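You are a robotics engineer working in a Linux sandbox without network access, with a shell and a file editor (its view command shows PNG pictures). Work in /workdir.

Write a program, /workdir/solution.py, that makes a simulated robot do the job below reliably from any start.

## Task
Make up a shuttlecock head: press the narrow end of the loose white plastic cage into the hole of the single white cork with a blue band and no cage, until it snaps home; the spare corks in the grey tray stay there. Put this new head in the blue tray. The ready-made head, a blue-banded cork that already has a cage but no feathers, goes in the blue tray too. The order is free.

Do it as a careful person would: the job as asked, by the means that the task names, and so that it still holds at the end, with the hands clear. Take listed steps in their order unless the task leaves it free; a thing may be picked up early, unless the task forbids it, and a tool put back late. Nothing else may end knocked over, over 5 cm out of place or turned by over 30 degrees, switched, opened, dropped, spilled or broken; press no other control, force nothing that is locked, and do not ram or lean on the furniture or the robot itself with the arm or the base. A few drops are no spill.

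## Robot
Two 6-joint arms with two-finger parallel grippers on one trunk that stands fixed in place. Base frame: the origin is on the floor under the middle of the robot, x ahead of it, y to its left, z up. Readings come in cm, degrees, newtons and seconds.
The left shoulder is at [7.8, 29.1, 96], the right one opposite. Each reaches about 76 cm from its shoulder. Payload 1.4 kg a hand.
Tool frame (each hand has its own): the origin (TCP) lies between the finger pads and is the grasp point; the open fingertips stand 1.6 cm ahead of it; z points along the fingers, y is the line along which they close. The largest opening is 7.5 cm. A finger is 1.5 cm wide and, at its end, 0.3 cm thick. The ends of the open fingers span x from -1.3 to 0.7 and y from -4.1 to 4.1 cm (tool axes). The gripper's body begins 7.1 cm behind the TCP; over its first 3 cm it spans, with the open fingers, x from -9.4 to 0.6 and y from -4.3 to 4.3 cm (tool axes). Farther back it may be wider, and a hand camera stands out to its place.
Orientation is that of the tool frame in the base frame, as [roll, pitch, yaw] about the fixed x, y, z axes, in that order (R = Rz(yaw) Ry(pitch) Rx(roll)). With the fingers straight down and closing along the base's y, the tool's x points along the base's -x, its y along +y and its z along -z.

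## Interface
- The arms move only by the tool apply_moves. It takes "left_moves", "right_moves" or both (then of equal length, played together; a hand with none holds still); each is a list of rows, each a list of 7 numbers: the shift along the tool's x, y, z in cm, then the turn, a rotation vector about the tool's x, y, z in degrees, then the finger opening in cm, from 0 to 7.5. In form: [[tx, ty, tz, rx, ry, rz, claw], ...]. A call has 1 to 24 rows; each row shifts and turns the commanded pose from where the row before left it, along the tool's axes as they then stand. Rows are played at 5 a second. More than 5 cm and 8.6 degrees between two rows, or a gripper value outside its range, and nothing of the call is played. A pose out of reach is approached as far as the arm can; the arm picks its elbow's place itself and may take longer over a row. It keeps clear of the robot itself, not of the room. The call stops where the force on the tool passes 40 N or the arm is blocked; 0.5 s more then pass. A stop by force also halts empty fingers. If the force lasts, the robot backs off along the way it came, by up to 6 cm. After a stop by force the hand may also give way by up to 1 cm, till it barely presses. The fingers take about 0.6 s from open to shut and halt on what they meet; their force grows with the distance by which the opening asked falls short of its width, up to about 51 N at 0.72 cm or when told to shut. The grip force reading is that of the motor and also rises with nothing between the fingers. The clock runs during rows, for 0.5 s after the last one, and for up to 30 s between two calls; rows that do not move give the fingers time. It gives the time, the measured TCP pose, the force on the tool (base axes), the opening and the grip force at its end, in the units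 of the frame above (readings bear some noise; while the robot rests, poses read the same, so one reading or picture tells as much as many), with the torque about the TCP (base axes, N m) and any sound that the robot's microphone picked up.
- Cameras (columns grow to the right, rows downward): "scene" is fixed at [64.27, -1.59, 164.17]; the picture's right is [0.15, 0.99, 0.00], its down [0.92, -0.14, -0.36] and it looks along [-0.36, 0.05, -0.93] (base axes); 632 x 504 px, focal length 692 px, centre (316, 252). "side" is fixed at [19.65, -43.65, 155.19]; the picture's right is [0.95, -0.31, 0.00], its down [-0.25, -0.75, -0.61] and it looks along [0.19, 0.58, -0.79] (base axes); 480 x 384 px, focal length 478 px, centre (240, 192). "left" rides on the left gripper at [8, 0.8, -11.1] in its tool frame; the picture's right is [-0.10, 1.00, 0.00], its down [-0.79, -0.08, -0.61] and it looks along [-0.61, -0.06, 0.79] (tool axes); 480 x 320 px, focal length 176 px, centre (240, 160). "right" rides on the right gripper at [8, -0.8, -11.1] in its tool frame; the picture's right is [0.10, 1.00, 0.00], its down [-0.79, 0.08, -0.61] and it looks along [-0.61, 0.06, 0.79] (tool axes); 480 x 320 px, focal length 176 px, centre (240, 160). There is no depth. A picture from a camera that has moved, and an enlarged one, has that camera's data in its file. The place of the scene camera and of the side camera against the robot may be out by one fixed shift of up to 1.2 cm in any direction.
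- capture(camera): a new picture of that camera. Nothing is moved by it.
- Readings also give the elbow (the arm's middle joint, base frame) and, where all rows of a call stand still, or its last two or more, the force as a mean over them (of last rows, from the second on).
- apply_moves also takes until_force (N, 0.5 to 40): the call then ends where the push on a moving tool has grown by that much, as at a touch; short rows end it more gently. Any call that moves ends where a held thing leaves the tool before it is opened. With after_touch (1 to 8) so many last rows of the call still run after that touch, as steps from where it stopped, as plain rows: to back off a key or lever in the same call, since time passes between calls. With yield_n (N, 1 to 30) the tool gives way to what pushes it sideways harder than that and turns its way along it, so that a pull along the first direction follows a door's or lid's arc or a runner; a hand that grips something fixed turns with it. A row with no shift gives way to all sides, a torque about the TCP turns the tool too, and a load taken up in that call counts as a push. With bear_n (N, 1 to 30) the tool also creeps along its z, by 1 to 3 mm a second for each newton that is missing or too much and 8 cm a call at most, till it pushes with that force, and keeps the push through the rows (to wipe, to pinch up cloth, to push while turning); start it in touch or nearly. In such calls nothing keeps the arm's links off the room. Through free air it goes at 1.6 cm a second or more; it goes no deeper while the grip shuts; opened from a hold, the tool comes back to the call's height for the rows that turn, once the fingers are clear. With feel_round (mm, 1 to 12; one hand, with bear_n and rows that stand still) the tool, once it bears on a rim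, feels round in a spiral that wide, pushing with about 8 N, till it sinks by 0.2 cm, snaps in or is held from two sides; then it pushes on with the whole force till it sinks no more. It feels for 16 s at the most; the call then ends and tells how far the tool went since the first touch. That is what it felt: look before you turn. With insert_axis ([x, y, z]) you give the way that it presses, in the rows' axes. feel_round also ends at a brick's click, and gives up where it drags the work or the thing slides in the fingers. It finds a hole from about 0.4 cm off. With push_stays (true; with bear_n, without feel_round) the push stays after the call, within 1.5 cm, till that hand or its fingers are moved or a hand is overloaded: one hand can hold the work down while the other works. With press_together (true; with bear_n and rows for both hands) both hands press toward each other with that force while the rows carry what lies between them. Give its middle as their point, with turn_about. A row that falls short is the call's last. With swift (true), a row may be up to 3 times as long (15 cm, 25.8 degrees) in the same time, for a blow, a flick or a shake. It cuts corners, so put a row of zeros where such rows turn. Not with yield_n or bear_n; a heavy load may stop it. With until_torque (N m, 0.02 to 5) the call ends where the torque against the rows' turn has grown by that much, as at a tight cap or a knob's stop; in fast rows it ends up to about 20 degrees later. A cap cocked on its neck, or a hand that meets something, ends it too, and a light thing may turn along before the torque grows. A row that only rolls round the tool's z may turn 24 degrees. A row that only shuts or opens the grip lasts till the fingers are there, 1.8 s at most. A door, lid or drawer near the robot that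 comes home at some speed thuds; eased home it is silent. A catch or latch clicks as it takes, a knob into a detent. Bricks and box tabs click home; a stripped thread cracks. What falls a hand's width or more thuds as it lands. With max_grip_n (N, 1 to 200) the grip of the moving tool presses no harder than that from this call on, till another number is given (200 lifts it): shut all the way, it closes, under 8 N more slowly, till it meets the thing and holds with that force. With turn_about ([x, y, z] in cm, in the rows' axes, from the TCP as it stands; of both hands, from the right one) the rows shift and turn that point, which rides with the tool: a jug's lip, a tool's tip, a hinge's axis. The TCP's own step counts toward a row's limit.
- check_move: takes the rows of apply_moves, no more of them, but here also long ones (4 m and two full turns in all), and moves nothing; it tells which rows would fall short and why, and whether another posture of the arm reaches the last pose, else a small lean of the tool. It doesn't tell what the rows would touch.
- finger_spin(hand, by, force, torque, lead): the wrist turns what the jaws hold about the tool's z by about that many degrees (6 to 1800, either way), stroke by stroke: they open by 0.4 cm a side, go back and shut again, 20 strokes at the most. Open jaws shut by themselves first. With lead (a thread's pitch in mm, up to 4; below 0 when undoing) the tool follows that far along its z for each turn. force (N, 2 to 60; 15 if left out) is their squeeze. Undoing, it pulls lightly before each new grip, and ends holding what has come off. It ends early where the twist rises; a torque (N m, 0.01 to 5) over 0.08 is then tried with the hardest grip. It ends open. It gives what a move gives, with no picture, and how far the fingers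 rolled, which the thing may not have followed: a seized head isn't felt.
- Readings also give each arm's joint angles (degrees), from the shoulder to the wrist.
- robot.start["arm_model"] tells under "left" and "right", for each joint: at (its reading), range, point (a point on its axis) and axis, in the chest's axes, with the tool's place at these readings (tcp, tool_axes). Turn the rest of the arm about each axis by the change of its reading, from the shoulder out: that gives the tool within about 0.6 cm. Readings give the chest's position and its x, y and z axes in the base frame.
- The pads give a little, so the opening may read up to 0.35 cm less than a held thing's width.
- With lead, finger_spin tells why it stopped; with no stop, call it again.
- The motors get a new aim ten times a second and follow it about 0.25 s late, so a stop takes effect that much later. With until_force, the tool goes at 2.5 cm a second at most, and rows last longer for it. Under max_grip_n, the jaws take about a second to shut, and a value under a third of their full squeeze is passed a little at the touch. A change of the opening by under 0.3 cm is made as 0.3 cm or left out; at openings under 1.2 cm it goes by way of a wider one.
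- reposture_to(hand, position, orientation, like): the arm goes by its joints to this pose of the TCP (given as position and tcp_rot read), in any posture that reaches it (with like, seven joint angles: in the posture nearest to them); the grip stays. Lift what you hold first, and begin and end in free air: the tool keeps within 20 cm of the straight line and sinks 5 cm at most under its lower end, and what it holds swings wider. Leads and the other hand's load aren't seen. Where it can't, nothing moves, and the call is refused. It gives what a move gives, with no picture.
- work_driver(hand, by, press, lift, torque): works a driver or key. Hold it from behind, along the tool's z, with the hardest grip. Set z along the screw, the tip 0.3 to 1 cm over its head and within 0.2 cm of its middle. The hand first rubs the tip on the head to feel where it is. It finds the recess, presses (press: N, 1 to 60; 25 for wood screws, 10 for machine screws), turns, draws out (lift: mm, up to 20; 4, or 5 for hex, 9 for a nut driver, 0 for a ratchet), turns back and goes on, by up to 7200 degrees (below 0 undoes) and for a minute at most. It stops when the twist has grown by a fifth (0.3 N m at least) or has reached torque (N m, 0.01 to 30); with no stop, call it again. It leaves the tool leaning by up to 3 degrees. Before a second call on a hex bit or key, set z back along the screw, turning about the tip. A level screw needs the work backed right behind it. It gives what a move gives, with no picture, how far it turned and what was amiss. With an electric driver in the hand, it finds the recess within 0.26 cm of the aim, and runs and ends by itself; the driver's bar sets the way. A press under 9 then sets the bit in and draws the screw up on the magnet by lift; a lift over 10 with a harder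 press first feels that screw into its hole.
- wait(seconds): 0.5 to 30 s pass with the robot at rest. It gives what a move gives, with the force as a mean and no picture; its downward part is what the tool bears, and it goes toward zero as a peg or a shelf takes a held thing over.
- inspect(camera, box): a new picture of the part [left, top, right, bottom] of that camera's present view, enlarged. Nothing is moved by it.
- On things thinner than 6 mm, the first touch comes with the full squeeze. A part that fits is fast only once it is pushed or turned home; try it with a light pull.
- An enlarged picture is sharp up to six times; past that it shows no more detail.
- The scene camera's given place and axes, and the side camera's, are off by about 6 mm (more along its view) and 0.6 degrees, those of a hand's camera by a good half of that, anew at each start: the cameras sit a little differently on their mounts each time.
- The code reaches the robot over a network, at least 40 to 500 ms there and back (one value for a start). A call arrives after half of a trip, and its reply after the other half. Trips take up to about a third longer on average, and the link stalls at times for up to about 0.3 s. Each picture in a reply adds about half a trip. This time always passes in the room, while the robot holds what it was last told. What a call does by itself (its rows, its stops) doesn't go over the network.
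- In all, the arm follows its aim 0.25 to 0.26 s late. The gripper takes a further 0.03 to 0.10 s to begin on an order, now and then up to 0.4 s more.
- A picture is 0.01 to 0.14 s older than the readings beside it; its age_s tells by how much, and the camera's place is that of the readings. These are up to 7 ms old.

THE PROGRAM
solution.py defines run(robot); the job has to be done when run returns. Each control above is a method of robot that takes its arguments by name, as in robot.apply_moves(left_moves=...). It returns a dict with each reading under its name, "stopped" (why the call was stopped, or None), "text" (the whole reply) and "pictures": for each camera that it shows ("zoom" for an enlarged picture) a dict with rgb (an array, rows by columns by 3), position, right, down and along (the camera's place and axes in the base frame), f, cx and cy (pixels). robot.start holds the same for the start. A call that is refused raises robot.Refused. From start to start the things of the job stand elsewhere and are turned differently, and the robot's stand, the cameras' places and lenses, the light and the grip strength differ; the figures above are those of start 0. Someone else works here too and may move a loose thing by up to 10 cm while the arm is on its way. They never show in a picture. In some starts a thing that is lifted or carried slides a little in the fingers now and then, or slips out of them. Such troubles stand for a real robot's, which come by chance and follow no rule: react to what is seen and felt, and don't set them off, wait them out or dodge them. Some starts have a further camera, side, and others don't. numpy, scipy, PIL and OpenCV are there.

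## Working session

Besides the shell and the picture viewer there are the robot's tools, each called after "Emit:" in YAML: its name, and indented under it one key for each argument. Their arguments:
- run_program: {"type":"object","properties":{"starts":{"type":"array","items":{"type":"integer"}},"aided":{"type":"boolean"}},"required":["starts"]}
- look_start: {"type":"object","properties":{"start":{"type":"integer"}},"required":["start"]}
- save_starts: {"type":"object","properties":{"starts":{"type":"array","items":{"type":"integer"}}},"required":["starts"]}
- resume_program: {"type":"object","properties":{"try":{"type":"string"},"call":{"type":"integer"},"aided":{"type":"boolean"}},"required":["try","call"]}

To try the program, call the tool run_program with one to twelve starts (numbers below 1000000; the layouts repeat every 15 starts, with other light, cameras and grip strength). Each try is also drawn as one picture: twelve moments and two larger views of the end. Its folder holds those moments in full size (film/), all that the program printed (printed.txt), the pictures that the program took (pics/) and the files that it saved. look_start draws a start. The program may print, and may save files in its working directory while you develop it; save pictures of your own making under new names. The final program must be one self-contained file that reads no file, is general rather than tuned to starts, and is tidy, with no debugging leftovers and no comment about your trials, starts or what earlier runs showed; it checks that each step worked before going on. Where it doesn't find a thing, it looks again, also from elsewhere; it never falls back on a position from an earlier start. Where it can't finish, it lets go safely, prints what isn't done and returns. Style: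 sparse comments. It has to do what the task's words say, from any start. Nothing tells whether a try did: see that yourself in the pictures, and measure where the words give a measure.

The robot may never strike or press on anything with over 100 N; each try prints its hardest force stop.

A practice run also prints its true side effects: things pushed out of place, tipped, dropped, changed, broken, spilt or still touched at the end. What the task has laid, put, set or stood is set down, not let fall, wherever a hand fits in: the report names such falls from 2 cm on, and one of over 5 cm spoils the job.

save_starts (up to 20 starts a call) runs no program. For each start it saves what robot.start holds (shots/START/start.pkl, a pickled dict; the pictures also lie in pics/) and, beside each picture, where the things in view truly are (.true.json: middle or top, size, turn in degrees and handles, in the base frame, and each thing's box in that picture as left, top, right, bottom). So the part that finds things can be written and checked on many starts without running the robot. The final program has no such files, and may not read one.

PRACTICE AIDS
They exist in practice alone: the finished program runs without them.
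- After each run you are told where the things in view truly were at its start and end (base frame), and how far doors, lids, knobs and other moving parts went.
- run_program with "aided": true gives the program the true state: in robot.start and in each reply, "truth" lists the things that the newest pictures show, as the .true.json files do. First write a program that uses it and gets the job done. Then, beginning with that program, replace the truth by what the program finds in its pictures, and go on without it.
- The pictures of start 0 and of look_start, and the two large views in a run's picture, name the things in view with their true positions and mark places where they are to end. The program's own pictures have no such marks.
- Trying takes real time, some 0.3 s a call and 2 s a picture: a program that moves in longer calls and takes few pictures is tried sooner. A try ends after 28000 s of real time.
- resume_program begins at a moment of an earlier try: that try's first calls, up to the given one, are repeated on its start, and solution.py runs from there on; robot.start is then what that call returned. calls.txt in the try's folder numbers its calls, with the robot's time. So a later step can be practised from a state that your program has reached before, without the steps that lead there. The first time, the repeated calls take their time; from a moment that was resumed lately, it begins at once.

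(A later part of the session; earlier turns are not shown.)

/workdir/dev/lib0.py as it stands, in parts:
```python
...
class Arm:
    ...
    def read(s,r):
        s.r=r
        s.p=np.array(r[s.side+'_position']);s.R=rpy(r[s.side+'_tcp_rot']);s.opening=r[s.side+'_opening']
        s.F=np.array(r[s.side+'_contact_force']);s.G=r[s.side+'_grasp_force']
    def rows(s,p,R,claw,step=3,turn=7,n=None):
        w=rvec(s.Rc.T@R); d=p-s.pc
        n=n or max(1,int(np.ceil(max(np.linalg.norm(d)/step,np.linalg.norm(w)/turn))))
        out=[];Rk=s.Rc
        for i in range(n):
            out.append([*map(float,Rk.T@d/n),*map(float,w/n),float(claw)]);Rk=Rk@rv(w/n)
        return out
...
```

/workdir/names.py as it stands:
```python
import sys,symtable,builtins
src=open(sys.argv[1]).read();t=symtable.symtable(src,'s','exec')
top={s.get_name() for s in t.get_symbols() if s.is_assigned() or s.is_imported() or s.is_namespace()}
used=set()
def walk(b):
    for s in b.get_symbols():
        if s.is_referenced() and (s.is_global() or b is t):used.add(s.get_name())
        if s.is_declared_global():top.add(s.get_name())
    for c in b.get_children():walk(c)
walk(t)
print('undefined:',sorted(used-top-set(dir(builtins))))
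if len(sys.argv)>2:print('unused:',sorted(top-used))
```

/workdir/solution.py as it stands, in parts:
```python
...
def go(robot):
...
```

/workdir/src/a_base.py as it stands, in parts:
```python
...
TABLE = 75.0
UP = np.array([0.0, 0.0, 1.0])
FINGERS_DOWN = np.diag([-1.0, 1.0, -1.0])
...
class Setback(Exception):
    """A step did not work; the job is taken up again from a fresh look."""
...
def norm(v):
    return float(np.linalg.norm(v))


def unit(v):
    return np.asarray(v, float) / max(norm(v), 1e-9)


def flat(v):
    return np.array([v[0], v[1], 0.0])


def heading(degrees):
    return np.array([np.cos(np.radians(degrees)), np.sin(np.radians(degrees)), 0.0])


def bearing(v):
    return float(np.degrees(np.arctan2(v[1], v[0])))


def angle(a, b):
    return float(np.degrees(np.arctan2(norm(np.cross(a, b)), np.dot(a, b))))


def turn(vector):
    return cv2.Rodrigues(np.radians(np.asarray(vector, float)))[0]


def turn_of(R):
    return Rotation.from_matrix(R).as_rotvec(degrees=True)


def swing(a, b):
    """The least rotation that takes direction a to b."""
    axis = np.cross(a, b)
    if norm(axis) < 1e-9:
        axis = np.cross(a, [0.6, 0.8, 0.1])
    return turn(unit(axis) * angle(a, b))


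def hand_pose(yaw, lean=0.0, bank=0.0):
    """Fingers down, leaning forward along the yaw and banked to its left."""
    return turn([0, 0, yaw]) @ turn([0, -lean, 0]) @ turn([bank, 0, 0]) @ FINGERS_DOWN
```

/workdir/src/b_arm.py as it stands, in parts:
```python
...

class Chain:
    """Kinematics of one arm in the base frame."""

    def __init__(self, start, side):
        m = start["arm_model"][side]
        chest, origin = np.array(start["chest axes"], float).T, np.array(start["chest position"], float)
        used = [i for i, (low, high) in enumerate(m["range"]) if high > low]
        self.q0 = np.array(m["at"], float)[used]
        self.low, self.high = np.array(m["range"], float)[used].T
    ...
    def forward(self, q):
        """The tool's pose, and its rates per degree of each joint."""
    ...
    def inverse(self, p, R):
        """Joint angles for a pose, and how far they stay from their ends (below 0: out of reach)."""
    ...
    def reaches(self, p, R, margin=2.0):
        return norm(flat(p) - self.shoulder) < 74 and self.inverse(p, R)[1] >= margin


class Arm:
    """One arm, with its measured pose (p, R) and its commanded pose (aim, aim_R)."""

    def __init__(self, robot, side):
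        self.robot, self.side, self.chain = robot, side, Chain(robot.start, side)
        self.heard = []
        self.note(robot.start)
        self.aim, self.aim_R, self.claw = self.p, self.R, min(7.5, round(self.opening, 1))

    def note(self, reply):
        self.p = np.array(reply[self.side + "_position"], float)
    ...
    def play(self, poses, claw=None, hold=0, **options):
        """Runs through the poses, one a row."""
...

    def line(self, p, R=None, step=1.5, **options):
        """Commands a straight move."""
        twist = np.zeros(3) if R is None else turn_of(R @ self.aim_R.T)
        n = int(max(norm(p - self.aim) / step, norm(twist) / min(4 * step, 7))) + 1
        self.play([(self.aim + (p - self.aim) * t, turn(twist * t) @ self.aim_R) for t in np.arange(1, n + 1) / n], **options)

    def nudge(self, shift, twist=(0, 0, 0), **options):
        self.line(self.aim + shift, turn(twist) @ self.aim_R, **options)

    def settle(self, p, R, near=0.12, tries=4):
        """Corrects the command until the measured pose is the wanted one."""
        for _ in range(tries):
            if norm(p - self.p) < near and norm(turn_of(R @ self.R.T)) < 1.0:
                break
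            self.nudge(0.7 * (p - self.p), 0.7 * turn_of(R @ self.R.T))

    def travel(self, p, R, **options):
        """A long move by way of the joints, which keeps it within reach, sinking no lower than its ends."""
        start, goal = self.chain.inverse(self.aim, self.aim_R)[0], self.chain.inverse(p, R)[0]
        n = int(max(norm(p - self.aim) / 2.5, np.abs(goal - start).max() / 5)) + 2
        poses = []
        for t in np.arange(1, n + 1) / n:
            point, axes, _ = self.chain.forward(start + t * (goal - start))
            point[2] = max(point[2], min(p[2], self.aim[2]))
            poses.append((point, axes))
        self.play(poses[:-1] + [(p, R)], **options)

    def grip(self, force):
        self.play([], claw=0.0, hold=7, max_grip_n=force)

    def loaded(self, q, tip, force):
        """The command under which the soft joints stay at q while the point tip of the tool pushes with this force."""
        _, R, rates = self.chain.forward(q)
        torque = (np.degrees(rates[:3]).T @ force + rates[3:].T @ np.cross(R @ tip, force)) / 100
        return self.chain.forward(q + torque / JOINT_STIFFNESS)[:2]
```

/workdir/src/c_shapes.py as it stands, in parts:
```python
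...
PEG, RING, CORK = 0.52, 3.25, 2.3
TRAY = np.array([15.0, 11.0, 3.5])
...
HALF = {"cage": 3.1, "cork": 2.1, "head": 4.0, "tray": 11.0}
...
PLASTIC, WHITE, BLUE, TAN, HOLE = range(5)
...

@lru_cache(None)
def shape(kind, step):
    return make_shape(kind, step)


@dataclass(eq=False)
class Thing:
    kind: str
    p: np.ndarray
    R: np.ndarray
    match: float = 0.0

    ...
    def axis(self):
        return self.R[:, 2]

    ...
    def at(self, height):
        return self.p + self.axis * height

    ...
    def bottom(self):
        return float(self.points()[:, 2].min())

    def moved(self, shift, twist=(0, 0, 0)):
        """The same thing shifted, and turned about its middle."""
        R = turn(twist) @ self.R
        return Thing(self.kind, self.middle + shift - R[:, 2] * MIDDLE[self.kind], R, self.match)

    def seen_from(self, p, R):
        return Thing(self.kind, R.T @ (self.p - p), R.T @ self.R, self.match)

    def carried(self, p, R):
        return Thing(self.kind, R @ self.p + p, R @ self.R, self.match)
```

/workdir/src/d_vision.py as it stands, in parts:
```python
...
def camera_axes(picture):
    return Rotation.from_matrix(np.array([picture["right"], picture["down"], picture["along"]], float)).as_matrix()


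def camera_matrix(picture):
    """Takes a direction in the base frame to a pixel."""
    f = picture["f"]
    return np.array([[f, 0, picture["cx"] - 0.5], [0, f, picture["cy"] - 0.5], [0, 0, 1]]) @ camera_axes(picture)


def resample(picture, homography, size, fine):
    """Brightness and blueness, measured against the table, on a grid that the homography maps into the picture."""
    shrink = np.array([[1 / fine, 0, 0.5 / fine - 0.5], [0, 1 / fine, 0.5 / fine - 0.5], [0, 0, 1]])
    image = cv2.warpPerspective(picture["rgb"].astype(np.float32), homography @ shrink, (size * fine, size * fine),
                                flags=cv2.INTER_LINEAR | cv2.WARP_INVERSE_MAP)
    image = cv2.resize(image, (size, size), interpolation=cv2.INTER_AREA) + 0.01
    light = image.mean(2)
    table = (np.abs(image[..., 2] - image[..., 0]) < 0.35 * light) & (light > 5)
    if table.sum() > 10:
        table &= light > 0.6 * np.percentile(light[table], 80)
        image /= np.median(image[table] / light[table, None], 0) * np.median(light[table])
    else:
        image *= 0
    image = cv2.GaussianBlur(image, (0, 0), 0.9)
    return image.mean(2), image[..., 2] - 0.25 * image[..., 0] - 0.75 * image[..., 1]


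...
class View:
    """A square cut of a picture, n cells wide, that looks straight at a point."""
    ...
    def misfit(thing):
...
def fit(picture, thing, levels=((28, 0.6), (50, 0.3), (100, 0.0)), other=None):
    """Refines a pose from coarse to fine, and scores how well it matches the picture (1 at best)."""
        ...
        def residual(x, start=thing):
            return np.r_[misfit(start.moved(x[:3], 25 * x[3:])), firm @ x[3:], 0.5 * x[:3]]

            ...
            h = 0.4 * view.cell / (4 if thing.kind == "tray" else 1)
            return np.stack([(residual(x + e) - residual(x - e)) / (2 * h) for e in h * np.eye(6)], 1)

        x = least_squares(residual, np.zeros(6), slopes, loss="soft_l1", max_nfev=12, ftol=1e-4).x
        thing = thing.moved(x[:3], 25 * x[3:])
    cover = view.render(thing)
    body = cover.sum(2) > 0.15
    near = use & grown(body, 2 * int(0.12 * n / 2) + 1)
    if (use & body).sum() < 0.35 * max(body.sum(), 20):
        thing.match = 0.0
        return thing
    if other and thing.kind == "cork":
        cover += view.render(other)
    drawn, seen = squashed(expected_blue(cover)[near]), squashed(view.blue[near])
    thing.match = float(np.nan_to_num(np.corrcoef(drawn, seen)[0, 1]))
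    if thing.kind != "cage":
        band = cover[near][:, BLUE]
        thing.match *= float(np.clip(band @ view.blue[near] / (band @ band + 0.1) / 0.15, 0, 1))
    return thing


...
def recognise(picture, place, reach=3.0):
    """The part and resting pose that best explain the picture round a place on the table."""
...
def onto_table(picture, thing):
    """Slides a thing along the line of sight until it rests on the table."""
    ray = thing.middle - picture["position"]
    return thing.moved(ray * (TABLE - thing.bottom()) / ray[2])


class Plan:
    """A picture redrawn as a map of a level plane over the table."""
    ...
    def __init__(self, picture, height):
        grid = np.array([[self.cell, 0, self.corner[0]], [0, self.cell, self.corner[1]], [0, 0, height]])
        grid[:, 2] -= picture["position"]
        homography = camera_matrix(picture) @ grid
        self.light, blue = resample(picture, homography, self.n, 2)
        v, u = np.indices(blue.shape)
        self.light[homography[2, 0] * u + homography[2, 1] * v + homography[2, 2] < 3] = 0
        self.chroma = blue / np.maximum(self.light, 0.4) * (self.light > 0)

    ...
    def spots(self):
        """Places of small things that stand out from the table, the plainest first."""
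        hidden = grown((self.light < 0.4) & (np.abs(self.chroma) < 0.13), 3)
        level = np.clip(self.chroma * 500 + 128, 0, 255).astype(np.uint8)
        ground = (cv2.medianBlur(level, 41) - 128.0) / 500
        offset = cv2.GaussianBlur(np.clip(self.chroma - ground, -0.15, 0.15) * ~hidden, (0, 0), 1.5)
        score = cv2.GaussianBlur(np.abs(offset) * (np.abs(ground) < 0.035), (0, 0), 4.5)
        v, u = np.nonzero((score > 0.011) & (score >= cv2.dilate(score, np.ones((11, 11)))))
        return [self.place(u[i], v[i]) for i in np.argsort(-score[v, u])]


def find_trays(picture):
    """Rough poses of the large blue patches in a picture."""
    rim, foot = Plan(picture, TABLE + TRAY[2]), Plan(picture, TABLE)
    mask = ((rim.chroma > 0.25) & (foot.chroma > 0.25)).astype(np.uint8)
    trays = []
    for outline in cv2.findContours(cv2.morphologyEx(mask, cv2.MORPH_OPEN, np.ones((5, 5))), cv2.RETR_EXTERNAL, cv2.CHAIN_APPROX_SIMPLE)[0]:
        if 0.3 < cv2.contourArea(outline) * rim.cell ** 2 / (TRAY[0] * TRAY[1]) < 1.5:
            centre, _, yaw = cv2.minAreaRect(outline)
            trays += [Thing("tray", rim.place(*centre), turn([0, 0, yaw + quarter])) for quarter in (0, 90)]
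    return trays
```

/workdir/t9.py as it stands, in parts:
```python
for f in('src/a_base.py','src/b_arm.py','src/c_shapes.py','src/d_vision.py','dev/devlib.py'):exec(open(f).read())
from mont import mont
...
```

View /workdir/v/a.png

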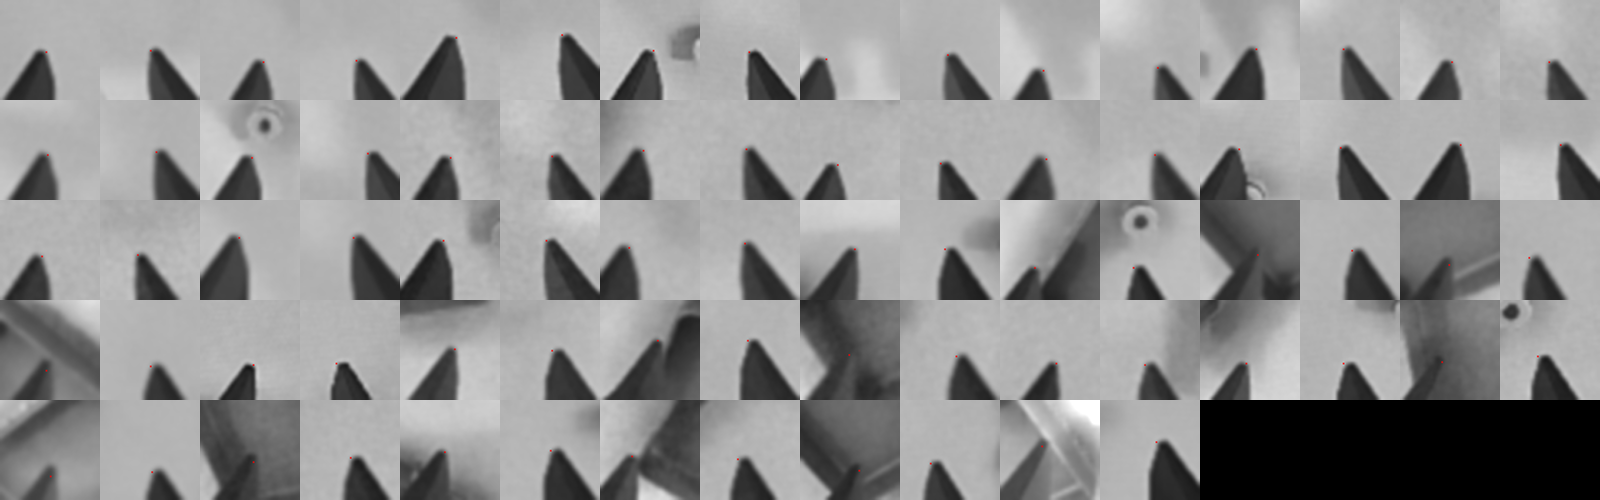

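```bash
cd /workdir; python3 - <<'E'
import re
s=open('src/d_vision.py').read()
s=s.replace('''def resample(picture, homography, size, fine):''','''def resample(picture, homography, size, fine, zone=True):''')
s=s.replace('''0.35 * light) & (light > 5)
''','''0.35 * light) & (light > 5) & zone
''')
s=s.replace('''    if (use & body).sum() < 0.35 * max(body.sum(), 20):
        thing.match = 0.0
        return thing
''','''    thing.match = 0.0
    if (view.clear & body).sum() < 0.6 * max(body.sum(), 20) or near.sum() < 20:
        return thing
    if thing.kind == "tray":
        thing.match = 1 - float(np.sqrt(np.mean((0.15 * misfit(thing)) ** 2)))
        return thing
''')
s=s.replace('''    if thing.kind != "cage":
        band = cover[near][:, BLUE]
        thing.match *= float(np.clip(band @ view.blue[near] / (band @ band + 0.1) / 0.15, 0, 1))
    return thing
''','''    band = cover[near][:, BLUE] * (1 - cover[near][:, PLASTIC])
    if band.max() > 0.5 and band @ view.blue[near] < 0.13 * band @ band:
        thing.match *= 0.5
    return thing
''')
s=s.replace("firm @ x[3:], 0.5 * x[:3]]","firm @ x[3:], x[:3] * (0.5, 0.5, 4 if start.kind == \"tray\" else 0.5)]")
s=s.replace('''        self.light, blue = resample(picture, homography, self.n, 2)
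        v, u = np.indices(blue.shape)
''','''        v, u = np.indices((self.n, self.n))
        self.light, blue = resample(picture, homography, self.n, 2, np.abs(self.corner[0] + self.cell * u - 52) < 18)
''')
s=s.replace('''def find_trays(picture):''','''    def room(self):
        """How far each cell lies from anything that is not plain table."""
        plain = (np.abs(cv2.GaussianBlur(self.chroma, (0, 0), 2)) < 0.025) & (self.light > 0.4)
        return cv2.distanceTransform(plain.astype(np.uint8), cv2.DIST_L2, 5) * self.cell


def find_trays(picture):''').replace('''np.argsort(-score[v, u])]


    def room''','''np.argsort(-score[v, u])]

    def room''')
s+='''def tray_contents(picture, tray):
    """The cells (points in the tray's frame) that something white covers in the tray."""
    plan = Plan(picture, tray.p[2] + 1.6)
    v, u = np.nonzero((plan.light > 0.55) & (plan.chroma < 0.3))
    cells = (np.c_[plan.corner + plan.cell * np.c_[u, v], np.zeros(len(u))] - flat(tray.p)) @ tray.R
    return cells[(np.abs(cells[:, :2]) < TRAY[:2] / 2 - 1.0).all(1)]


class Camera:
    """A fixed camera, or that of an arm, whose place on its mount is then corrected by the fingertips."""

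    def __init__(self, robot, name, arm=None):
        self.robot, self.name, self.arm = robot, name, arm
        self.first, self.offsets = robot.start["pictures"][name], []
        if arm:
            self.mount, self.mount_axes = arm.R.T @ (self.first["position"] - arm.p), camera_axes(self.first) @ arm.R

    def corrected(self, picture):
        if not self.arm:
            return picture
        self.arm.R = camera_axes(picture).T @ self.mount_axes
        self.arm.p = picture["position"] - self.arm.R @ self.mount
        offset = np.median(self.offsets, 0) if self.offsets else np.zeros(3)
        return {**picture, "position": picture["position"] + self.arm.R @ offset}

    def calibrate(self, picture):
        sights, misses = [], []
        for side in (-1, 1):
            tip = self.arm.p + self.arm.R @ [0.7, side * (self.arm.opening / 2 + 0.04), 1.6]
            view = View(picture, tip, 1.4, 70)
            labels = cv2.connectedComponents((view.light < 0.55).astype(np.uint8))[1]
            finger = labels == np.bincount(labels[-1][labels[-1] > 0], minlength=1).argmax()
            top = int(finger.any(1).argmax())
            if finger.mean() > 0.4 or not 6 < top < 58 or finger[top:top + 10].sum(1).max() > 16:
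                return
            edge = np.mean([np.nonzero(row)[0][0 if side > 0 else -1] for row in finger[top + 4:top + 10]])
            ray = unit(view.axes.T @ [edge - 34.5, top - 34.5, view.f])
            sights.append(np.eye(3) - np.outer(ray, ray))
            misses.append(sights[-1] @ (tip - picture["position"]))
        offset, residue = np.linalg.lstsq(np.vstack(sights), np.concatenate(misses), rcond=None)[:2]
        if residue.sum() < 0.12 ** 2 and norm(offset) < 1.6:
            self.offsets.append(self.arm.R.T @ offset)

    def whole(self):
        reply = self.robot.capture(camera=self.name)
        log_truth(reply) #DEV
        picture = reply["pictures"][self.name]
        if self.arm and self.arm.opening > 7.2:
            self.corrected(picture)
            self.calibrate(picture)
        return self.corrected(picture)

    def close_up(self, point, half):
        """An enlarged picture that shows half cm to each side of a point."""
        now = self.first
        if self.arm:
            now = {**now, **dict(zip(("right", "down", "along"), self.mount_axes @ self.arm.R.T)), "position": self.arm.p + self.arm.R @ self.mount}
        ray = point - now["position"]
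        right = unit(np.cross(now["down"], ray))
        corners = np.array([ray + half * (a * right + b * unit(np.cross(ray, right))) for a in (-1, 1) for b in (-1, 1)])
        corners = corners @ camera_matrix(now).T
        pixels = corners[:, :2] / np.maximum(corners[:, 2:], 0.1)
        full = np.array(now["rgb"].shape[1::-1])
        size = full * np.clip((np.ptp(pixels, axis=0) / full).max(), 1 / 6, 1)
        if size[0] > 0.85 * full[0]:
            return self.whole()
        low = np.clip((pixels.min(0) + pixels.max(0) - size) / 2, 0, full - size)
        reply = self.robot.inspect(camera=self.name, box=[int(v) for v in (*low, *(low + size))])
        log_truth(reply) #DEV
        return self.corrected(reply["pictures"]["zoom"])


'''
open('src/d_vision.py','w').write(s)

s=open('src/b_arm.py').read()
a=s.index('    def travel(');b=s.index('    def grip(')
s=s[:a]+'''    def travel(self, p, R, level, **options):
        """A long move by way of the joints, with the hand and its load kept above a level."""
        points = np.vstack([hand_points(self.claw)] + ([self.held.points()] if self.held else []))
        p, q = self.chain.nearest(p, R), self.chain.inverse(self.aim, self.aim_R)[0]
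        change = self.chain.inverse(p, R)[0] - q
        n = int(max(norm(p - self.aim) / 2.2, np.abs(change).max() / 5)) + 2
        poses = []
        for t in np.arange(1, n) / n:
            point, axes, _ = self.chain.forward(q + t * change)
            lowest = min(level - (points @ axes[2]).min(), self.aim[2] + 2.5 * t * n, p[2] + 2.5 * (1 - t) * n)
            point[2] = max(lowest, self.aim[2] + t * (p[2] - self.aim[2]))
            poses.append((self.chain.nearest(point, axes), axes))
        self.follow(poses + [(p, R)], **options)

    def follow(self, poses, step=3.0, **options):
        """Runs through the poses in straight lines, cut into rows."""
        rows, (p0, R0) = [], (self.aim, self.aim_R)
        for p, R in poses:
            twist = turn_of(R @ R0.T)
            n = int(max(norm(p - p0) / step, norm(twist) / min(4 * step, 8))) + 1
            rows += [(p0 + (p - p0) * t, turn(twist * t) @ R0) for t in np.arange(1, n + 1) / n]
            p0, R0 = p, R
        self.play(rows, **options)

    def creep(self, tip, shift):
        """Shifts a point of the tool with the elbow still, so that it does not skid outward when it meets something."""
        q = self.chain.inverse(self.aim, self.aim_R)[0]
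        _, R, rates = self.chain.forward(q)
        rates = rates[:3] + np.radians(np.cross(rates[3:].T, R @ tip).T)
        q[[0, 1, 3]] += np.linalg.solve(rates[:, [0, 1, 3]], shift)
        self.follow([self.chain.forward(q)[:2]], step=0.4)

    def feel_down(self, tip, way, most, step=0.25):
        """Lowers a point of the tool along a line until it is held up; tells whether it was."""
        start, lags = self.p + self.R @ tip, []
        for _ in range(int(most / step) + 4):
            gone = self.p + self.R @ tip - start
            lags.append((self.aim - self.p) @ way)
            if lags[-1] > min(max(0.5, min(lags)) + 0.6, max(0.5, np.median(lags[:3])) + 0.5):
                return True
            if gone @ way > most:
                break
            self.creep(tip, way * step - 0.5 * (gone - way * (gone @ way)))
        return False

'''+s[b:]
a=s.index('    def line(');b=s.index('    def settle(')
s=s[:a]+'''    def nudge(self, shift, twist=(0, 0, 0), step=1.5, **options):
        R = turn(twist) @ self.aim_R
        self.follow([(self.chain.nearest(self.aim + shift, R), R)], step, **options)

'''+s[b:]
s=s.replace('''self.inverse(p, R)[1] >= margin
''','''self.inverse(p, R)[1] >= margin

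    def nearest(self, p, R):
        """The point itself, or else the first one within reach on the way to the middle of the arm's range."""
        middle = self.shoulder + 32 * unit(flat(p) - self.shoulder) + UP * min(p[2], TABLE + 22)
        for point in np.linspace(p, middle, int(2 * norm(middle - p)) + 2):
            if self.reaches(point, R, 0.3):
                return point
        raise Setback("a pose is out of reach")
''')
s=s.replace("        self.heard = []\n","        self.heard, self.held, self.level = [], None, TABLE\n")
s=s.replace("self.claw = self.p, self.R, min(7.5, round(self.opening, 1))\n","self.claw = self.p, self.R, min(7.5, round(self.opening, 1))\n        self.camera = Camera(robot, side, self)\n")
s=s.replace('''class Chain:''','''@lru_cache(None)
def hand_points(opening):
    """Points on the fingers, the gripper's body and its camera, in the tool's frame."""
    points = [(x, y, z) for x in (-9.4, -4.5, 0.6) for y in (-5, 0, 5) for z in (-7.1, -10)]
    points += [(8 + x, y, -11.1 + z) for x in (-2, 2) for y in (-3, 3) for z in (-2, 1)]
    for back, side, t in product((0, 0.8, 1.6, 2.5, 3.5, 5, 7), (-1, 1), (0, 0.33, 0.67, 1)):
        points += [(0.75 - t * (1.5 + back), side * (opening / 2 + thick), 1.6 - back) for thick in (0, 0.3 + 0.2 * back)]
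    return np.array(points)


class Chain:''')
open('src/b_arm.py','w').write(s)
E
cat > src/e_plan.py <<'E'
# ---------------------------------------------------------------- planning

GRIP_AT = {"cork": -0.55, "cage": RING, "head": RING - 0.1}
WIDTH = {"cork": 2.65, "cage": 3.85, "head": 3.85}
SQUEEZE = {"cork": 15, "cage": 200, "head": 30}
SPARE = 1.8  # how much wider than a thing the fingers open
PAD = -0.2  # the middle of the pads on the tool's x


def tilt(thing):
    return angle(thing.axis, UP)


def upright(thing):
    return tilt(thing) < 20


def posts_of(thing):
    """Upright cylinders (x, y, radius, height) that enclose a thing."""
    if thing.kind == "tray":
        rim = [(a, b) for a in np.linspace(-1, 1, 9) for b in np.linspace(-1, 1, 7) if max(abs(a), abs(b)) == 1]
        return [(*(thing.p + thing.R[:, :2] @ (edge * (TRAY[:2] / 2 - 0.7)))[:2], 1.0, TRAY[2]) for edge in np.array(rim)]
    parts = {"cork": [(-1, 1.4)], "cage": [(0.5, 1.4), (2.6, 2.0)], "head": [(-1, 1.4), (0.8, 1.4), (2.6, 2.0)]}[thing.kind]
    return [(*thing.at(z)[:2], r, thing.points()[:, 2].max() - thing.bottom()) for z, r in parts]


def clearance(points, posts):
    """The least gap between points (heights from the table) and posts, over the last axis of points."""
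    gap = np.full(points.shape[:-2], 9.0)
    for x, y, radius, height in posts:
        beside = np.hypot(points[..., 0] - x, points[..., 1] - y) - radius
        gap = np.minimum(gap, np.maximum(beside, points[..., 2] - height).min(-1))
    return gap


def carry_height(a, b, posts):
    """How high the bottom of a load has to be on the way from a to b."""
    way = np.linspace(a[:2], b[:2], 30)
    return 1.5 + max([0.3] + [h for x, y, r, h in posts if np.hypot(*(way - (x, y)).T).min() < r + 5 + 0.08 * norm(b - a)])


@dataclass
class Grasp:
    R: np.ndarray
    height: float  # the place on the thing's axis
    depth: float  # where that place lies on the tool's z

    def pose(self, thing):
        across = self.R[:, 1]
        R = swing(across, across - thing.axis * (across @ thing.axis)) @ self.R
        return thing.at(self.height) - R @ [PAD, 0, self.depth], R


def way_out(R):
    """The direction nearest to straight up in which open fingers leave a thing."""
    return unit(UP - R[:, 1] * R[2, 1])


def grasps(arm, thing, posts, leans, cost):
    """The grasps of a thing that the arm reaches, the best first."""
    points, found = hand_points(WIDTH[thing.kind] + SPARE), []
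    posts = [post for post in posts if norm(thing.p[:2] - post[:2]) < 16]
    level = unit(np.cross(thing.axis, UP)) if tilt(thing) % 179 > 20 else unit(np.cross(thing.axis, thing.p - arm.chain.shoulder))
    for spin, lean in product(range(0, 360, 15 if upright(thing) else 5), leans):
        across = turn(thing.axis * spin) @ level
        if abs(across[2]) > 0.45:
            continue
        down = -unit(UP - across * across[2])
        R = turn(across * -lean) @ np.column_stack([np.cross(across, down), across, down])
        grasp = Grasp(R, GRIP_AT[thing.kind], 0.2)
        low = grasp.pose(thing)[0][2] + (points @ R[2]).min() - thing.bottom()
        grasp.depth += max(0, 0.45 - low) / -R[2, 2]
        if grasp.depth < 1.1:
            gap = clearance(points @ R.T + grasp.pose(thing)[0] - UP * thing.bottom(), posts)
            sideways = angle(flat(-R[:, 0]), flat(thing.p) - arm.chain.shoulder)
            found.append((cost(grasp) + 2 * grasp.depth + 4 * abs(across[2]) + sideways / 150 + 3 * max(0, 1.5 - gap), grasp))
    for _, grasp in sorted(found, key=lambda pair: pair[0]):
        p, R = grasp.pose(thing)
        if arm.chain.reaches(p, R, 6) and arm.chain.reaches(p + 3 * way_out(R), R, 3):
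            yield grasp


def stances(held, standing):
    """Orientations of the hand in which its load stands upright, or else is near enough to lying to be let go."""
    if standing:
        R = swing(FINGERS_DOWN @ held.axis, UP) @ FINGERS_DOWN
        return [turn([0, 0, yaw]) @ R for yaw in range(0, 360, 15)]
    poses = [hand_pose(0, lean, bank) for lean in range(-40, 50, 10) for bank in (-20, -10, 0, 10, 20)]
    off = [abs(angle(R @ held.axis, UP) - 80) for R in poses]
    return [turn([0, 0, yaw]) @ R for R, miss in zip(poses, off) if miss < max(42, min(off) + 5) for yaw in range(0, 360, 15)]


def placings(arm, held, spots, posts, standing=False, tray=None):
    """Poses of the hand that bring its load to rest on one of the spots (point, cost), the best first, each with its gap."""
    hand, found = hand_points(WIDTH[held.kind] + SPARE), []
    load = held.points()[::7]
    places, costs = np.array([spot for spot, _ in spots]), np.array([cost for _, cost in spots])
    for R in stances(held, standing):
        origin = -flat(R @ held.middle) - UP * (held.points() @ R[2]).min()
        points = np.vstack([hand, load]) @ R.T + origin
        digs = max(0, 0.2 - points[:len(hand), 2].min())
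        points = points[points[:, 2] < 6] + flat(places.T).T[:, None] if False else points[points[:, 2] < 6] + (places * (1, 1, 0))[:, None]
        gap = clearance(points, posts)
        if tray:
            inside = (TRAY[:2] / 2 - 0.4 - np.abs((points - flat(tray.p)) @ tray.R[:, :2])).min(-1)
            gap = np.minimum(gap, np.maximum(inside, points[..., 2] - TRAY[2]).min(-1))
        topple = 0 if standing else abs(angle(R @ held.axis, UP) - 80) / 30
        cost = costs + 4 * np.maximum(0, 1.6 - gap) + 4 * digs + topple + angle(R[:, 2], -UP) / 60 + norm(turn_of(R @ arm.aim_R.T)) / 150
        if digs < (0.2 if standing else 0.9):
            found += [(cost[i], places[i] + origin + UP * digs, R, gap[i]) for i in range(len(places))]
    for _, p, R, gap in sorted(found, key=lambda entry: entry[0]):
        wrist = norm(flat(p + R @ [-4.4, 0, -16.6]) - arm.chain.shoulder)
        if wrist < 56 and arm.chain.reaches(p, R, 6) and arm.chain.reaches(p + UP * (5.0 if tray else 2.5), R, 2):
            yield p, R, gap


E
cat > src/f_job.py <<'E'
# ---------------------------------------------------------------- the job

SURE = {"cork": 0.85, "cage": 0.82, "head": 0.85, "tray": 0.72}
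HARDEST = 32.0


def first(items):
    return next(iter(items), None)


class Job:
    def __init__(self, robot):
        self.arms = [Arm(robot, side) for side in ("left", "right")]
        self.fixed = [Camera(robot, name) for name in robot.start["pictures"] if name not in ("left", "right")]
        self.things, self.tray, self.spots, self.room = [], None, [], 0.0
        self.pressed = self.snapped = False
        self.delivered, self.regrasps = 0, 0

    # -- looking

    def found(self, kind):
        return sorted((thing for thing in self.things if thing.kind == kind), key=lambda thing: -thing.match)

    def nearest_arms(self, point):
        return sorted(self.arms, key=lambda arm: norm(flat(point) - arm.chain.shoulder))

    def in_range(self, point):
        return point[0] > 20 and min(norm(flat(point) - arm.chain.shoulder) for arm in self.arms) < 69

    def posts(self, without=None):
        known = self.things + ([self.tray] if self.tray else [])
        posts = [post for thing in known if thing is not without for post in posts_of(thing)]
        return posts + [(x, y, 1.6, 2.6) for x, y, _ in self.spots if all(norm(thing.middle[:2] - (x, y)) > HALF[thing.kind] for thing in known)]

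    def park(self, arm):
        outward = np.sign(arm.chain.shoulder[1])
        goal = arm.chain.shoulder + 27 * heading(25 * outward) + UP * (TABLE + 22)
        if norm(goal - arm.aim) > 1:
            arm.nudge(UP * max(0, TABLE + 10 - arm.aim[2]), step=2.5)
            arm.travel(goal, hand_pose(-40 * outward), TABLE + 8, claw=7.5)

    def scan(self, camera):
        """Adds what one camera shows to what is known."""
        picture = camera.whole()
        plan = Plan(picture, TABLE + 1.5)
        if not self.tray:
            trays = [fit(picture, tray, ((40, 2), (70, 1))) for tray in find_trays(picture) if self.in_range(tray.p)]
            best = max(trays, key=lambda tray: tray.match, default=None)
            if best and best.match > SURE["tray"]:
                self.tray = onto_table(picture, best)
        spots = [spot for spot in plan.spots() if self.in_range(spot)][:24]
        if self.tray:
            spots = [spot for spot in spots if (np.abs((spot - self.tray.p) @ self.tray.R[:, :2]) > TRAY[:2] / 2 + 1).any()]
        if not self.spots:
            self.spots = spots
        self.room = np.maximum(self.room, plan.room())
        for spot in spots:
            if any(norm(flat(thing.middle - spot)) < 3.3 for thing in self.things):
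                continue
            guess = recognise(picture, spot, 2.0)
            if guess and fit(picture, guess, ((40, 0.5),)).match > 0.55:
                close = camera.close_up(guess.middle, 6.5)
                thing = onto_table(close, fit(close, recognise(close, flat(guess.middle) + UP * TABLE, 1.5) or guess))
                log('  candidate', camera.name, thing) #DEV
                if thing.match > SURE[thing.kind] and not any(norm(thing.middle - other.middle) < 2.4 for other in self.things):
                    self.things.append(thing)

    def complete(self):
        heads = len(self.found("head")) + self.delivered
        loose = bool(self.found("cork") and self.found("cage"))
        return self.tray is not None and (heads >= 2 and self.pressed or heads >= 1 and loose and not self.snapped)

    def survey(self):
        """Looks over the table, from more and more places until everything is accounted for."""
        for arm in self.arms:
            self.park(arm)
        self.things, self.tray, self.spots, self.room = [], None, [], 0.0
        for camera in self.fixed + [arm.camera for arm in self.arms]:
            self.scan(camera)
            self.count(camera)
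            if self.complete():
                return
        for arm in self.arms:
            outward = np.sign(arm.chain.shoulder[1])
            for yaw, reach, lean in ((-50, 36, 0), (-25, 45, 15), (10, 36, 0)):
                arm.travel(arm.chain.shoulder + reach * heading(yaw * outward) + UP * (TABLE + 16), hand_pose(yaw * outward, lean), TABLE + 10)
                self.scan(arm.camera)
                if self.complete():
                    return
            self.park(arm)

    def count(self, camera):
        if self.tray and camera is self.fixed[0]:
            picture = camera.close_up(self.tray.middle, 22)
            cells = tray_contents(picture, self.tray)
            log('  tray', self.tray, 'white area', len(cells) / 16) #DEV

    def closer_look(self, arm, thing):
        """Finds a thing again with the hand's camera."""
        picture = arm.camera.close_up(thing.middle, 8.5)
        seen = recognise(picture, flat(thing.middle) + UP * arm.level, 4.0)
        if seen:
            seen = fit(arm.camera.close_up(seen.middle, HALF[seen.kind] + 1.2), seen, other=arm.held and arm.held.carried(arm.p, arm.R))
        log('  closer', seen) #DEV
        if not seen or seen.kind != thing.kind or seen.match < SURE[thing.kind] or angle(seen.axis, thing.axis) > 30:
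            raise Setback(f"the {thing.kind} is not where it was")
        return seen

    def track(self, arm, thing):
        seen = fit(arm.camera.close_up(thing.middle, HALF[thing.kind] + 1.2), thing)
        log('  track', seen, 'shift', seen.middle - thing.middle) #DEV
        if seen.match < 0.72 or norm(seen.middle - thing.middle) > 1.5:
            raise Setback(f"the {thing.kind} has moved")
        return seen

    def check_held(self, arm):
        """Measures how the load sits in the hand."""
        kind = arm.held.kind
        if not -0.9 < arm.opening - WIDTH[kind] < 0.35:
            raise Setback(f"the {kind} is not in the hand")
        held = arm.held.carried(arm.p, arm.R)
        picture = arm.camera.close_up(held.middle, HALF[kind] + 1.4)
        seen = fit(picture, held.carried(np.zeros(3), np.eye(3)), ((20, 1.2), (32, 0.6), (50, 0.3), (100, 0.0)))
        log('  held', seen.seen_from(arm.p, arm.R), 'grip at', seen.seen_from(arm.p, arm.R).at(GRIP_AT[kind])) #DEV
        if seen.match > 0.6 and norm(seen.middle - held.middle) < 2.2:
            arm.held = seen.seen_from(arm.p, arm.R)

    # -- handling

    def pick(self, arm, thing, grasp):
        for other in self.arms:
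            if other is not arm:
                self.park(other)
        p, R = grasp.pose(thing)
        arm.travel(p + 7.5 * way_out(R), R, TABLE + 8, claw=7.5)
        arm.camera.whole()
        seen = self.closer_look(arm, thing)
        p, R = grasp.pose(seen)
        if not arm.chain.reaches(p, R, 1.5):
            raise Setback(f"the {thing.kind} is out of reach")
        arm.nudge(p + 3 * way_out(R) - arm.p, turn_of(R @ arm.R.T), claw=WIDTH[thing.kind] + SPARE)
        for back in (1.2, 0.0):
            seen = self.track(arm, seen)
            p, R = grasp.pose(seen)
            arm.settle(p + (back + 1.8) * way_out(R), R, near=0.5, tries=2 if back else 0)
            arm.nudge(p + back * way_out(R) - arm.p, turn_of(R @ arm.R.T), step=0.7)
        arm.settle(p, R, near=0.2, tries=3)
        arm.grip(SQUEEZE[thing.kind])
        if not -0.9 < arm.opening - WIDTH[thing.kind] < 0.35:
            raise Setback(f"the fingers missed the {thing.kind}")
        arm.held, arm.level = seen.seen_from(arm.p, arm.R), seen.bottom()
        log('  picked; level', arm.level, 'mount', arm.camera.offsets[-1:]) #DEV
        self.spots = [spot for spot in self.spots if norm(flat(thing.middle - spot)) > HALF[thing.kind]]
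        self.things.remove(thing)
        arm.nudge(2.6 * UP)
        self.check_held(arm)

    def carry(self, arm, p, R, above):
        """Brings the load to a height above the pose in which it would rest."""
        level = arm.level + carry_height(arm.p, p, self.posts()) + 0.6
        arm.nudge(UP * max(0, level - arm.held.carried(arm.aim, arm.aim_R).bottom()))
        arm.travel(p + UP * max(above, level - arm.held.carried(p, R).bottom()), R, level)

    def lower_and_release(self, arm, p, R):
        held = arm.held
        arm.settle(p + UP * max(1.5, arm.p[2] - p[2]), R, near=0.4, tries=2)
        arm.nudge(p + 1.5 * UP - arm.p, turn_of(R @ arm.R.T), step=0.8)
        touched = arm.feel_down(held.middle, -UP, arm.p[2] - p[2] + 1.5)
        log('  touched', touched, 'above nominal', arm.p[2] - p[2]) #DEV
        if not touched:
            raise Setback(f"nothing bears the {held.kind}")
        arm.creep(held.middle, 0.4 * UP)
        for more in (0.5, SPARE):
            arm.play([], claw=round(arm.opening + more if more < 1 else WIDTH[held.kind] + more, 2), hold=2)
        arm.held = None
        arm.nudge(6 * way_out(arm.R), step=1.0)

    def free_spots(self, cost):
        """Places on the open table, with their cost."""
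        posts, spots = self.posts(), []
        for v, u in zip(*np.nonzero(self.room[::6, ::6] > 2.5)):
            spot = np.r_[Plan.corner + 6 * Plan.cell * np.array([u, v]), TABLE]
            gap = min([self.room[6 * v, 6 * u]] + [norm(spot[:2] - post[:2]) - post[2] for post in posts])
            if gap > 2.5 and self.in_range(spot):
                spots.append((spot, cost(spot) + max(0, 6.5 - gap)))
        return sorted(spots, key=lambda pair: pair[1])[:25]

    def set_down(self, arm, standing, cost):
        """Puts the load on the table, standing if that is wanted and the hand can do it."""
        spots = [(flat(spot) + UP * arm.level, c) for spot, c in self.free_spots(cost)]
        for attempt in range(3):
            plan = spots and (standing and first(placings(arm, arm.held, spots, self.posts(), True)) or first(placings(arm, arm.held, spots, self.posts())))
            if not plan:
                raise Setback("there is no place to set it down")
            before = arm.held
            self.carry(arm, *plan[:2], 2.0)
            self.check_held(arm)
            if angle(before.axis, arm.held.axis) < 5:
                break
        p, R, _ = plan
        if standing and upright(arm.held.carried(p, R)):
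            R = swing(R @ arm.held.axis, self.vertical) @ R
        self.lower_and_release(arm, p + UP * (arm.level - arm.held.carried(p, R).bottom()), R)

    # -- steps

    def tray_placing(self, arm, tray, contents):
        posts = [(*(tray.p + tray.R @ cell)[:2], 0.6, 3.0) for cell in contents[::max(1, len(contents) // 30)]]
        away = np.sign((tray.p - arm.chain.shoulder) @ tray.R[:, 0])
        spots = [(tray.p + tray.R @ [u, v, 0.3], 0.0 if len(posts) else 0.7 * max(0, 3.0 - abs(u)) - 0.05 * u * away)
                 for u in np.arange(-4, 4.1, 0.8) for v in np.arange(-2, 2.1, 1.0)]
        return first(placings(arm, arm.held, spots, posts, tray=tray))

    def deliver(self, arm):
        """Lays the held head in the tray, or on the table where the other arm can take it."""
        other = self.arms[arm is self.arms[0]]
        picture = self.fixed[0].whole()
        plan = self.tray_placing(arm, self.tray, self.contents)
        log('  tray plan', plan and (plan[0], turn_of(plan[1] @ FINGERS_DOWN), plan[2])) #DEV
        if not plan or plan[2] < 0.7 and self.nearest_arms(self.tray.p)[0] is other:
            return self.set_down(arm, False, lambda spot: 0.5 * max(0, norm(flat(spot) - other.chain.shoulder) - 45) + 0.03 * norm(spot - arm.p))
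        p, R, _ = plan
        self.carry(arm, p, R, TRAY[2] + 1.5)
        picture = arm.camera.whole()
        guess = self.tray.moved(UP * (arm.level - TABLE))
        tray = fit(picture, guess, ((30, 3), (60, 1.5)), other=arm.held.carried(arm.p, arm.R))
        log('  tray by hand', tray, 'shift', tray.p - guess.p) #DEV
        if tray.match < SURE["tray"] or norm(tray.p - guess.p) > 5:
            raise Setback("the tray is not where it was")
        plan = self.tray_placing(arm, tray, self.contents)
        if not plan:
            raise Setback("the tray is out of reach")
        p, R, _ = plan
        log('  tray plan', p, turn_of(R @ FINGERS_DOWN), plan[2]) #DEV
        arm.travel(p + UP * (TRAY[2] + 1.5), R, tray.p[2] + TRAY[2] + 1.5)
        self.lower_and_release(arm, p, R)
        self.delivered += 1

    def press_pose(self, arm, cork, lean):
        """A clear pose of the hand over the cork from which the arm can push with all its force."""
        for aside in (0, -20, 20, -40, 40):
            R = hand_pose(bearing(cork.p - arm.chain.shoulder) + aside, lean)
            p = flat(cork.p) + UP * (TABLE + CORK + RING) - R @ [PAD, 0, 0.2]
            q, margin = arm.chain.inverse(p, R)
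            if margin > 5 and arm.chain.reaches(p + 3.5 * UP, R, 5) and arm.chain.reaches(*arm.loaded(q, R.T @ (cork.p - p), -HARDEST * UP), 4):
                if clearance(hand_points(4.0) @ R.T + p - UP * TABLE, self.posts(cork)) > 0.5:
                    return R
        return None

    def push(self, arm, way):
        """Raises the force along the held part until it snaps, or gives way sideways."""
        tip = arm.held.at(-PEG)
        p0, R0 = arm.p, arm.R
        q0 = arm.chain.inverse(p0, R0)[0]
        lag = arm.chain.inverse(arm.aim, arm.aim_R)[0] - q0
        arm.heard.clear()
        self.pressed, force, q = True, 0.0, q0
        while force < HARDEST and not self.snapped:
            arm.follow([arm.loaded(q + lag, tip, way * f) for f in force + np.linspace(0.7, 2.1, 3)])
            force += 2.1
            self.snapped = any("snap" in sound or "click" in sound for sound in arm.heard)
            gone = arm.p - p0
            aside = gone - way * (gone @ way)
            log('  push', round(force, 1), 'depth', round(gone @ way, 2), 'aside', aside, 'snap', self.snapped) #DEV
            if norm(aside) > 0.6 or gone @ way > 1.6:
                break
            q = arm.chain.inverse(p0 + way * (gone @ way) - 0.7 * aside, R0)[0]
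        arm.follow([arm.loaded(q + lag, tip, way * f) for f in np.linspace(force, -2, int(force / 2) + 3)[1:]])

    def line_up(self, arm, cork):
        """Brings the peg to just above the hole, watching both in the same picture; gives the way down."""
        up = cork.axis
        for step in range(16):
            cage = arm.held.carried(arm.p, arm.R)
            picture = arm.camera.close_up((cage.at(1.0) + cork.p) / 2, 3.6 + norm(cage.p - cork.p) / 3)
            seen = fit(picture, cage, ((50, 0.3), (100, 0.0)))
            if seen.match > 0.6:
                cage, arm.held = seen, seen.seen_from(arm.p, arm.R)
            seen = fit(picture, cork, ((50, 0.4), (100, 0.0)), other=cage)
            if seen.match < 0.7 or angle(seen.axis, up) > 8:
                raise Setback("the cork has moved")
            cork, tip = seen, cage.at(-PEG)
            gap = (tip - cork.p) @ up
            if gap > 1.2:
                up = unit(up + cork.axis)
            aside, twist = cork.p + up * gap - tip, turn_of(swing(cage.axis, up))
            log('  line', f'gap {gap:.2f}', 'aside', aside, 'twist', twist, f'm {cage.match:.2f} {cork.match:.2f}') #DEV
            if gap < 0.55 and norm(aside) < 0.07 + 0.005 * step:
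                return -up, gap, aside
            drop = np.clip(gap - 0.35, -0.5, 0.5 if gap > 1 else 0.25)
            if gap > 1.2 or norm(twist) > 3:
                arm.nudge(aside - up * drop - np.cross(np.radians(twist), tip - arm.p), twist)
            else:
                arm.creep(arm.held.at(-PEG), 0.8 * aside - up * drop)
        raise Setback("the peg does not come over the hole")

    def assemble(self, arm, cork, R):
        """Presses the held cage into the cork."""
        R = swing(R @ arm.held.axis, self.vertical) @ R
        p = flat(cork.p) + UP * (arm.level + CORK) - R @ arm.held.at(-PEG)
        self.carry(arm, p - 1.5 * unit(flat(-R[:, 0])) * 0, R, 3.0)
        self.check_held(arm)
        cork = self.closer_look(arm, cork)
        self.vertical = cork.axis
        R = swing(arm.R @ arm.held.axis, cork.axis) @ arm.R
        p = cork.p - R @ arm.held.at(-PEG)
        x, _, z = arm.held.at(RING)
        lean = np.degrees(np.arctan2(-arm.held.axis[0], -arm.held.axis[2]))
        well = -1.1 < x < 0.45 and -0.8 < z < 0.9 and abs(arm.held.axis[1]) < 0.12 and -6 < lean < 22
        if not arm.chain.reaches(p + 1.5 * UP, R, 3) or not well and self.regrasps < 2:
            self.regrasps += 1
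            raise Setback("the cage cannot be pressed as it sits in the hand")
        arm.nudge(p + 2.0 * cork.axis - arm.p, turn_of(R @ arm.R.T), step=0.8)
        way, gap, aside = self.line_up(arm, cork)
        touched = arm.feel_down(arm.held.at(-PEG), way, gap + PEG + 0.3, step=0.2)
        arm.camera.close_up(cork.p, 4) #DEV
        self.push(arm, way)
        arm.nudge(2.0 * UP, step=0.7)
        if not self.snapped:
            raise Setback("the cage did not snap home")
        self.things = [thing for thing in self.things if thing.kind != "cork"]
        arm.held = Thing("head", arm.held.p, arm.held.R)
        self.check_held(arm)

    def bring(self, thing, home):
        """Stands a part upright where the home arm can work on it, or turns it a step toward that."""
        def cost(spot):
            reach = norm(flat(spot) - home.chain.shoulder)
            return 0.6 * max(0, reach - 41, 34 - reach) + 0.08 * norm(spot - thing.p)

        def leaning(grasp):
            return max(angle(grasp.R[:, 2], -UP), angle(grasp.R[:, 2], -thing.axis) * (tilt(thing) < 120)) / 10

        for arm in self.nearest_arms(thing.p):
            grasp = first(grasps(arm, thing, self.posts(thing), range(-40, 45, 5), leaning))
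            if grasp:
                self.pick(arm, thing, grasp)
                return self.set_down(arm, True, cost)
        raise Setback(f"the {thing.kind} is out of reach")

    def fetch(self, head):
        for arm in self.nearest_arms(self.tray.p):
            for steepest in (15, 35) if arm is self.nearest_arms(head.p)[0] else (15,):
                grasp = first(grasps(arm, head, self.posts(head), range(-steepest, steepest + 1, 5), lambda g: angle(g.R[:, 2], -UP) / 20))
                if grasp:
                    self.pick(arm, head, grasp)
                    return self.deliver(arm)
        raise Setback("the head is out of reach")

    def make_head(self, cork, cage):
        home = self.nearest_arms((cork.p + cage.p) / 2)[0]
        for part in (cork, cage):
            if not upright(part):
                return self.bring(part, home)
        misplaced = cork
        for lean in range(4, 17, 3):
            R = self.press_pose(home, cork, lean)
            if R is not None:
                misplaced, grasp = cage, first(grasps(home, cage, self.posts(cage), [lean], lambda g: norm(turn_of(g.R @ R.T)) / 60))
                if grasp:
                    log('  press lean', lean) #DEV
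                    self.pick(home, cage, grasp)
                    self.vertical = home.R @ home.held.axis
                    self.assemble(home, cork, R)
                    return self.deliver(home)
        self.bring(misplaced, home)

    def step(self):
        self.survey()
        log('SURVEY', *self.things, self.tray) #DEV
        if not self.tray:
            raise Setback("the blue tray was not found")
        self.contents = tray_contents(self.fixed[0].whole(), self.tray)
        self.vertical = UP
        head, cork, cage = (first(self.found(kind)) for kind in ("head", "cork", "cage"))
        if head:
            self.fetch(head)
        elif cork and cage:
            self.make_head(cork, cage)
        else:
            return True


def run(robot):
    job = Job(robot)
    for _ in range(10):
        try:
            if job.step():
                break
        except Setback as setback:
            print("SETBACK", setback)
            break
    finish(job) #DEV
E
cat > dev/devlib.py <<'E'
import pickle, time
np.set_printoptions(precision=2,suppress=True,linewidth=200)
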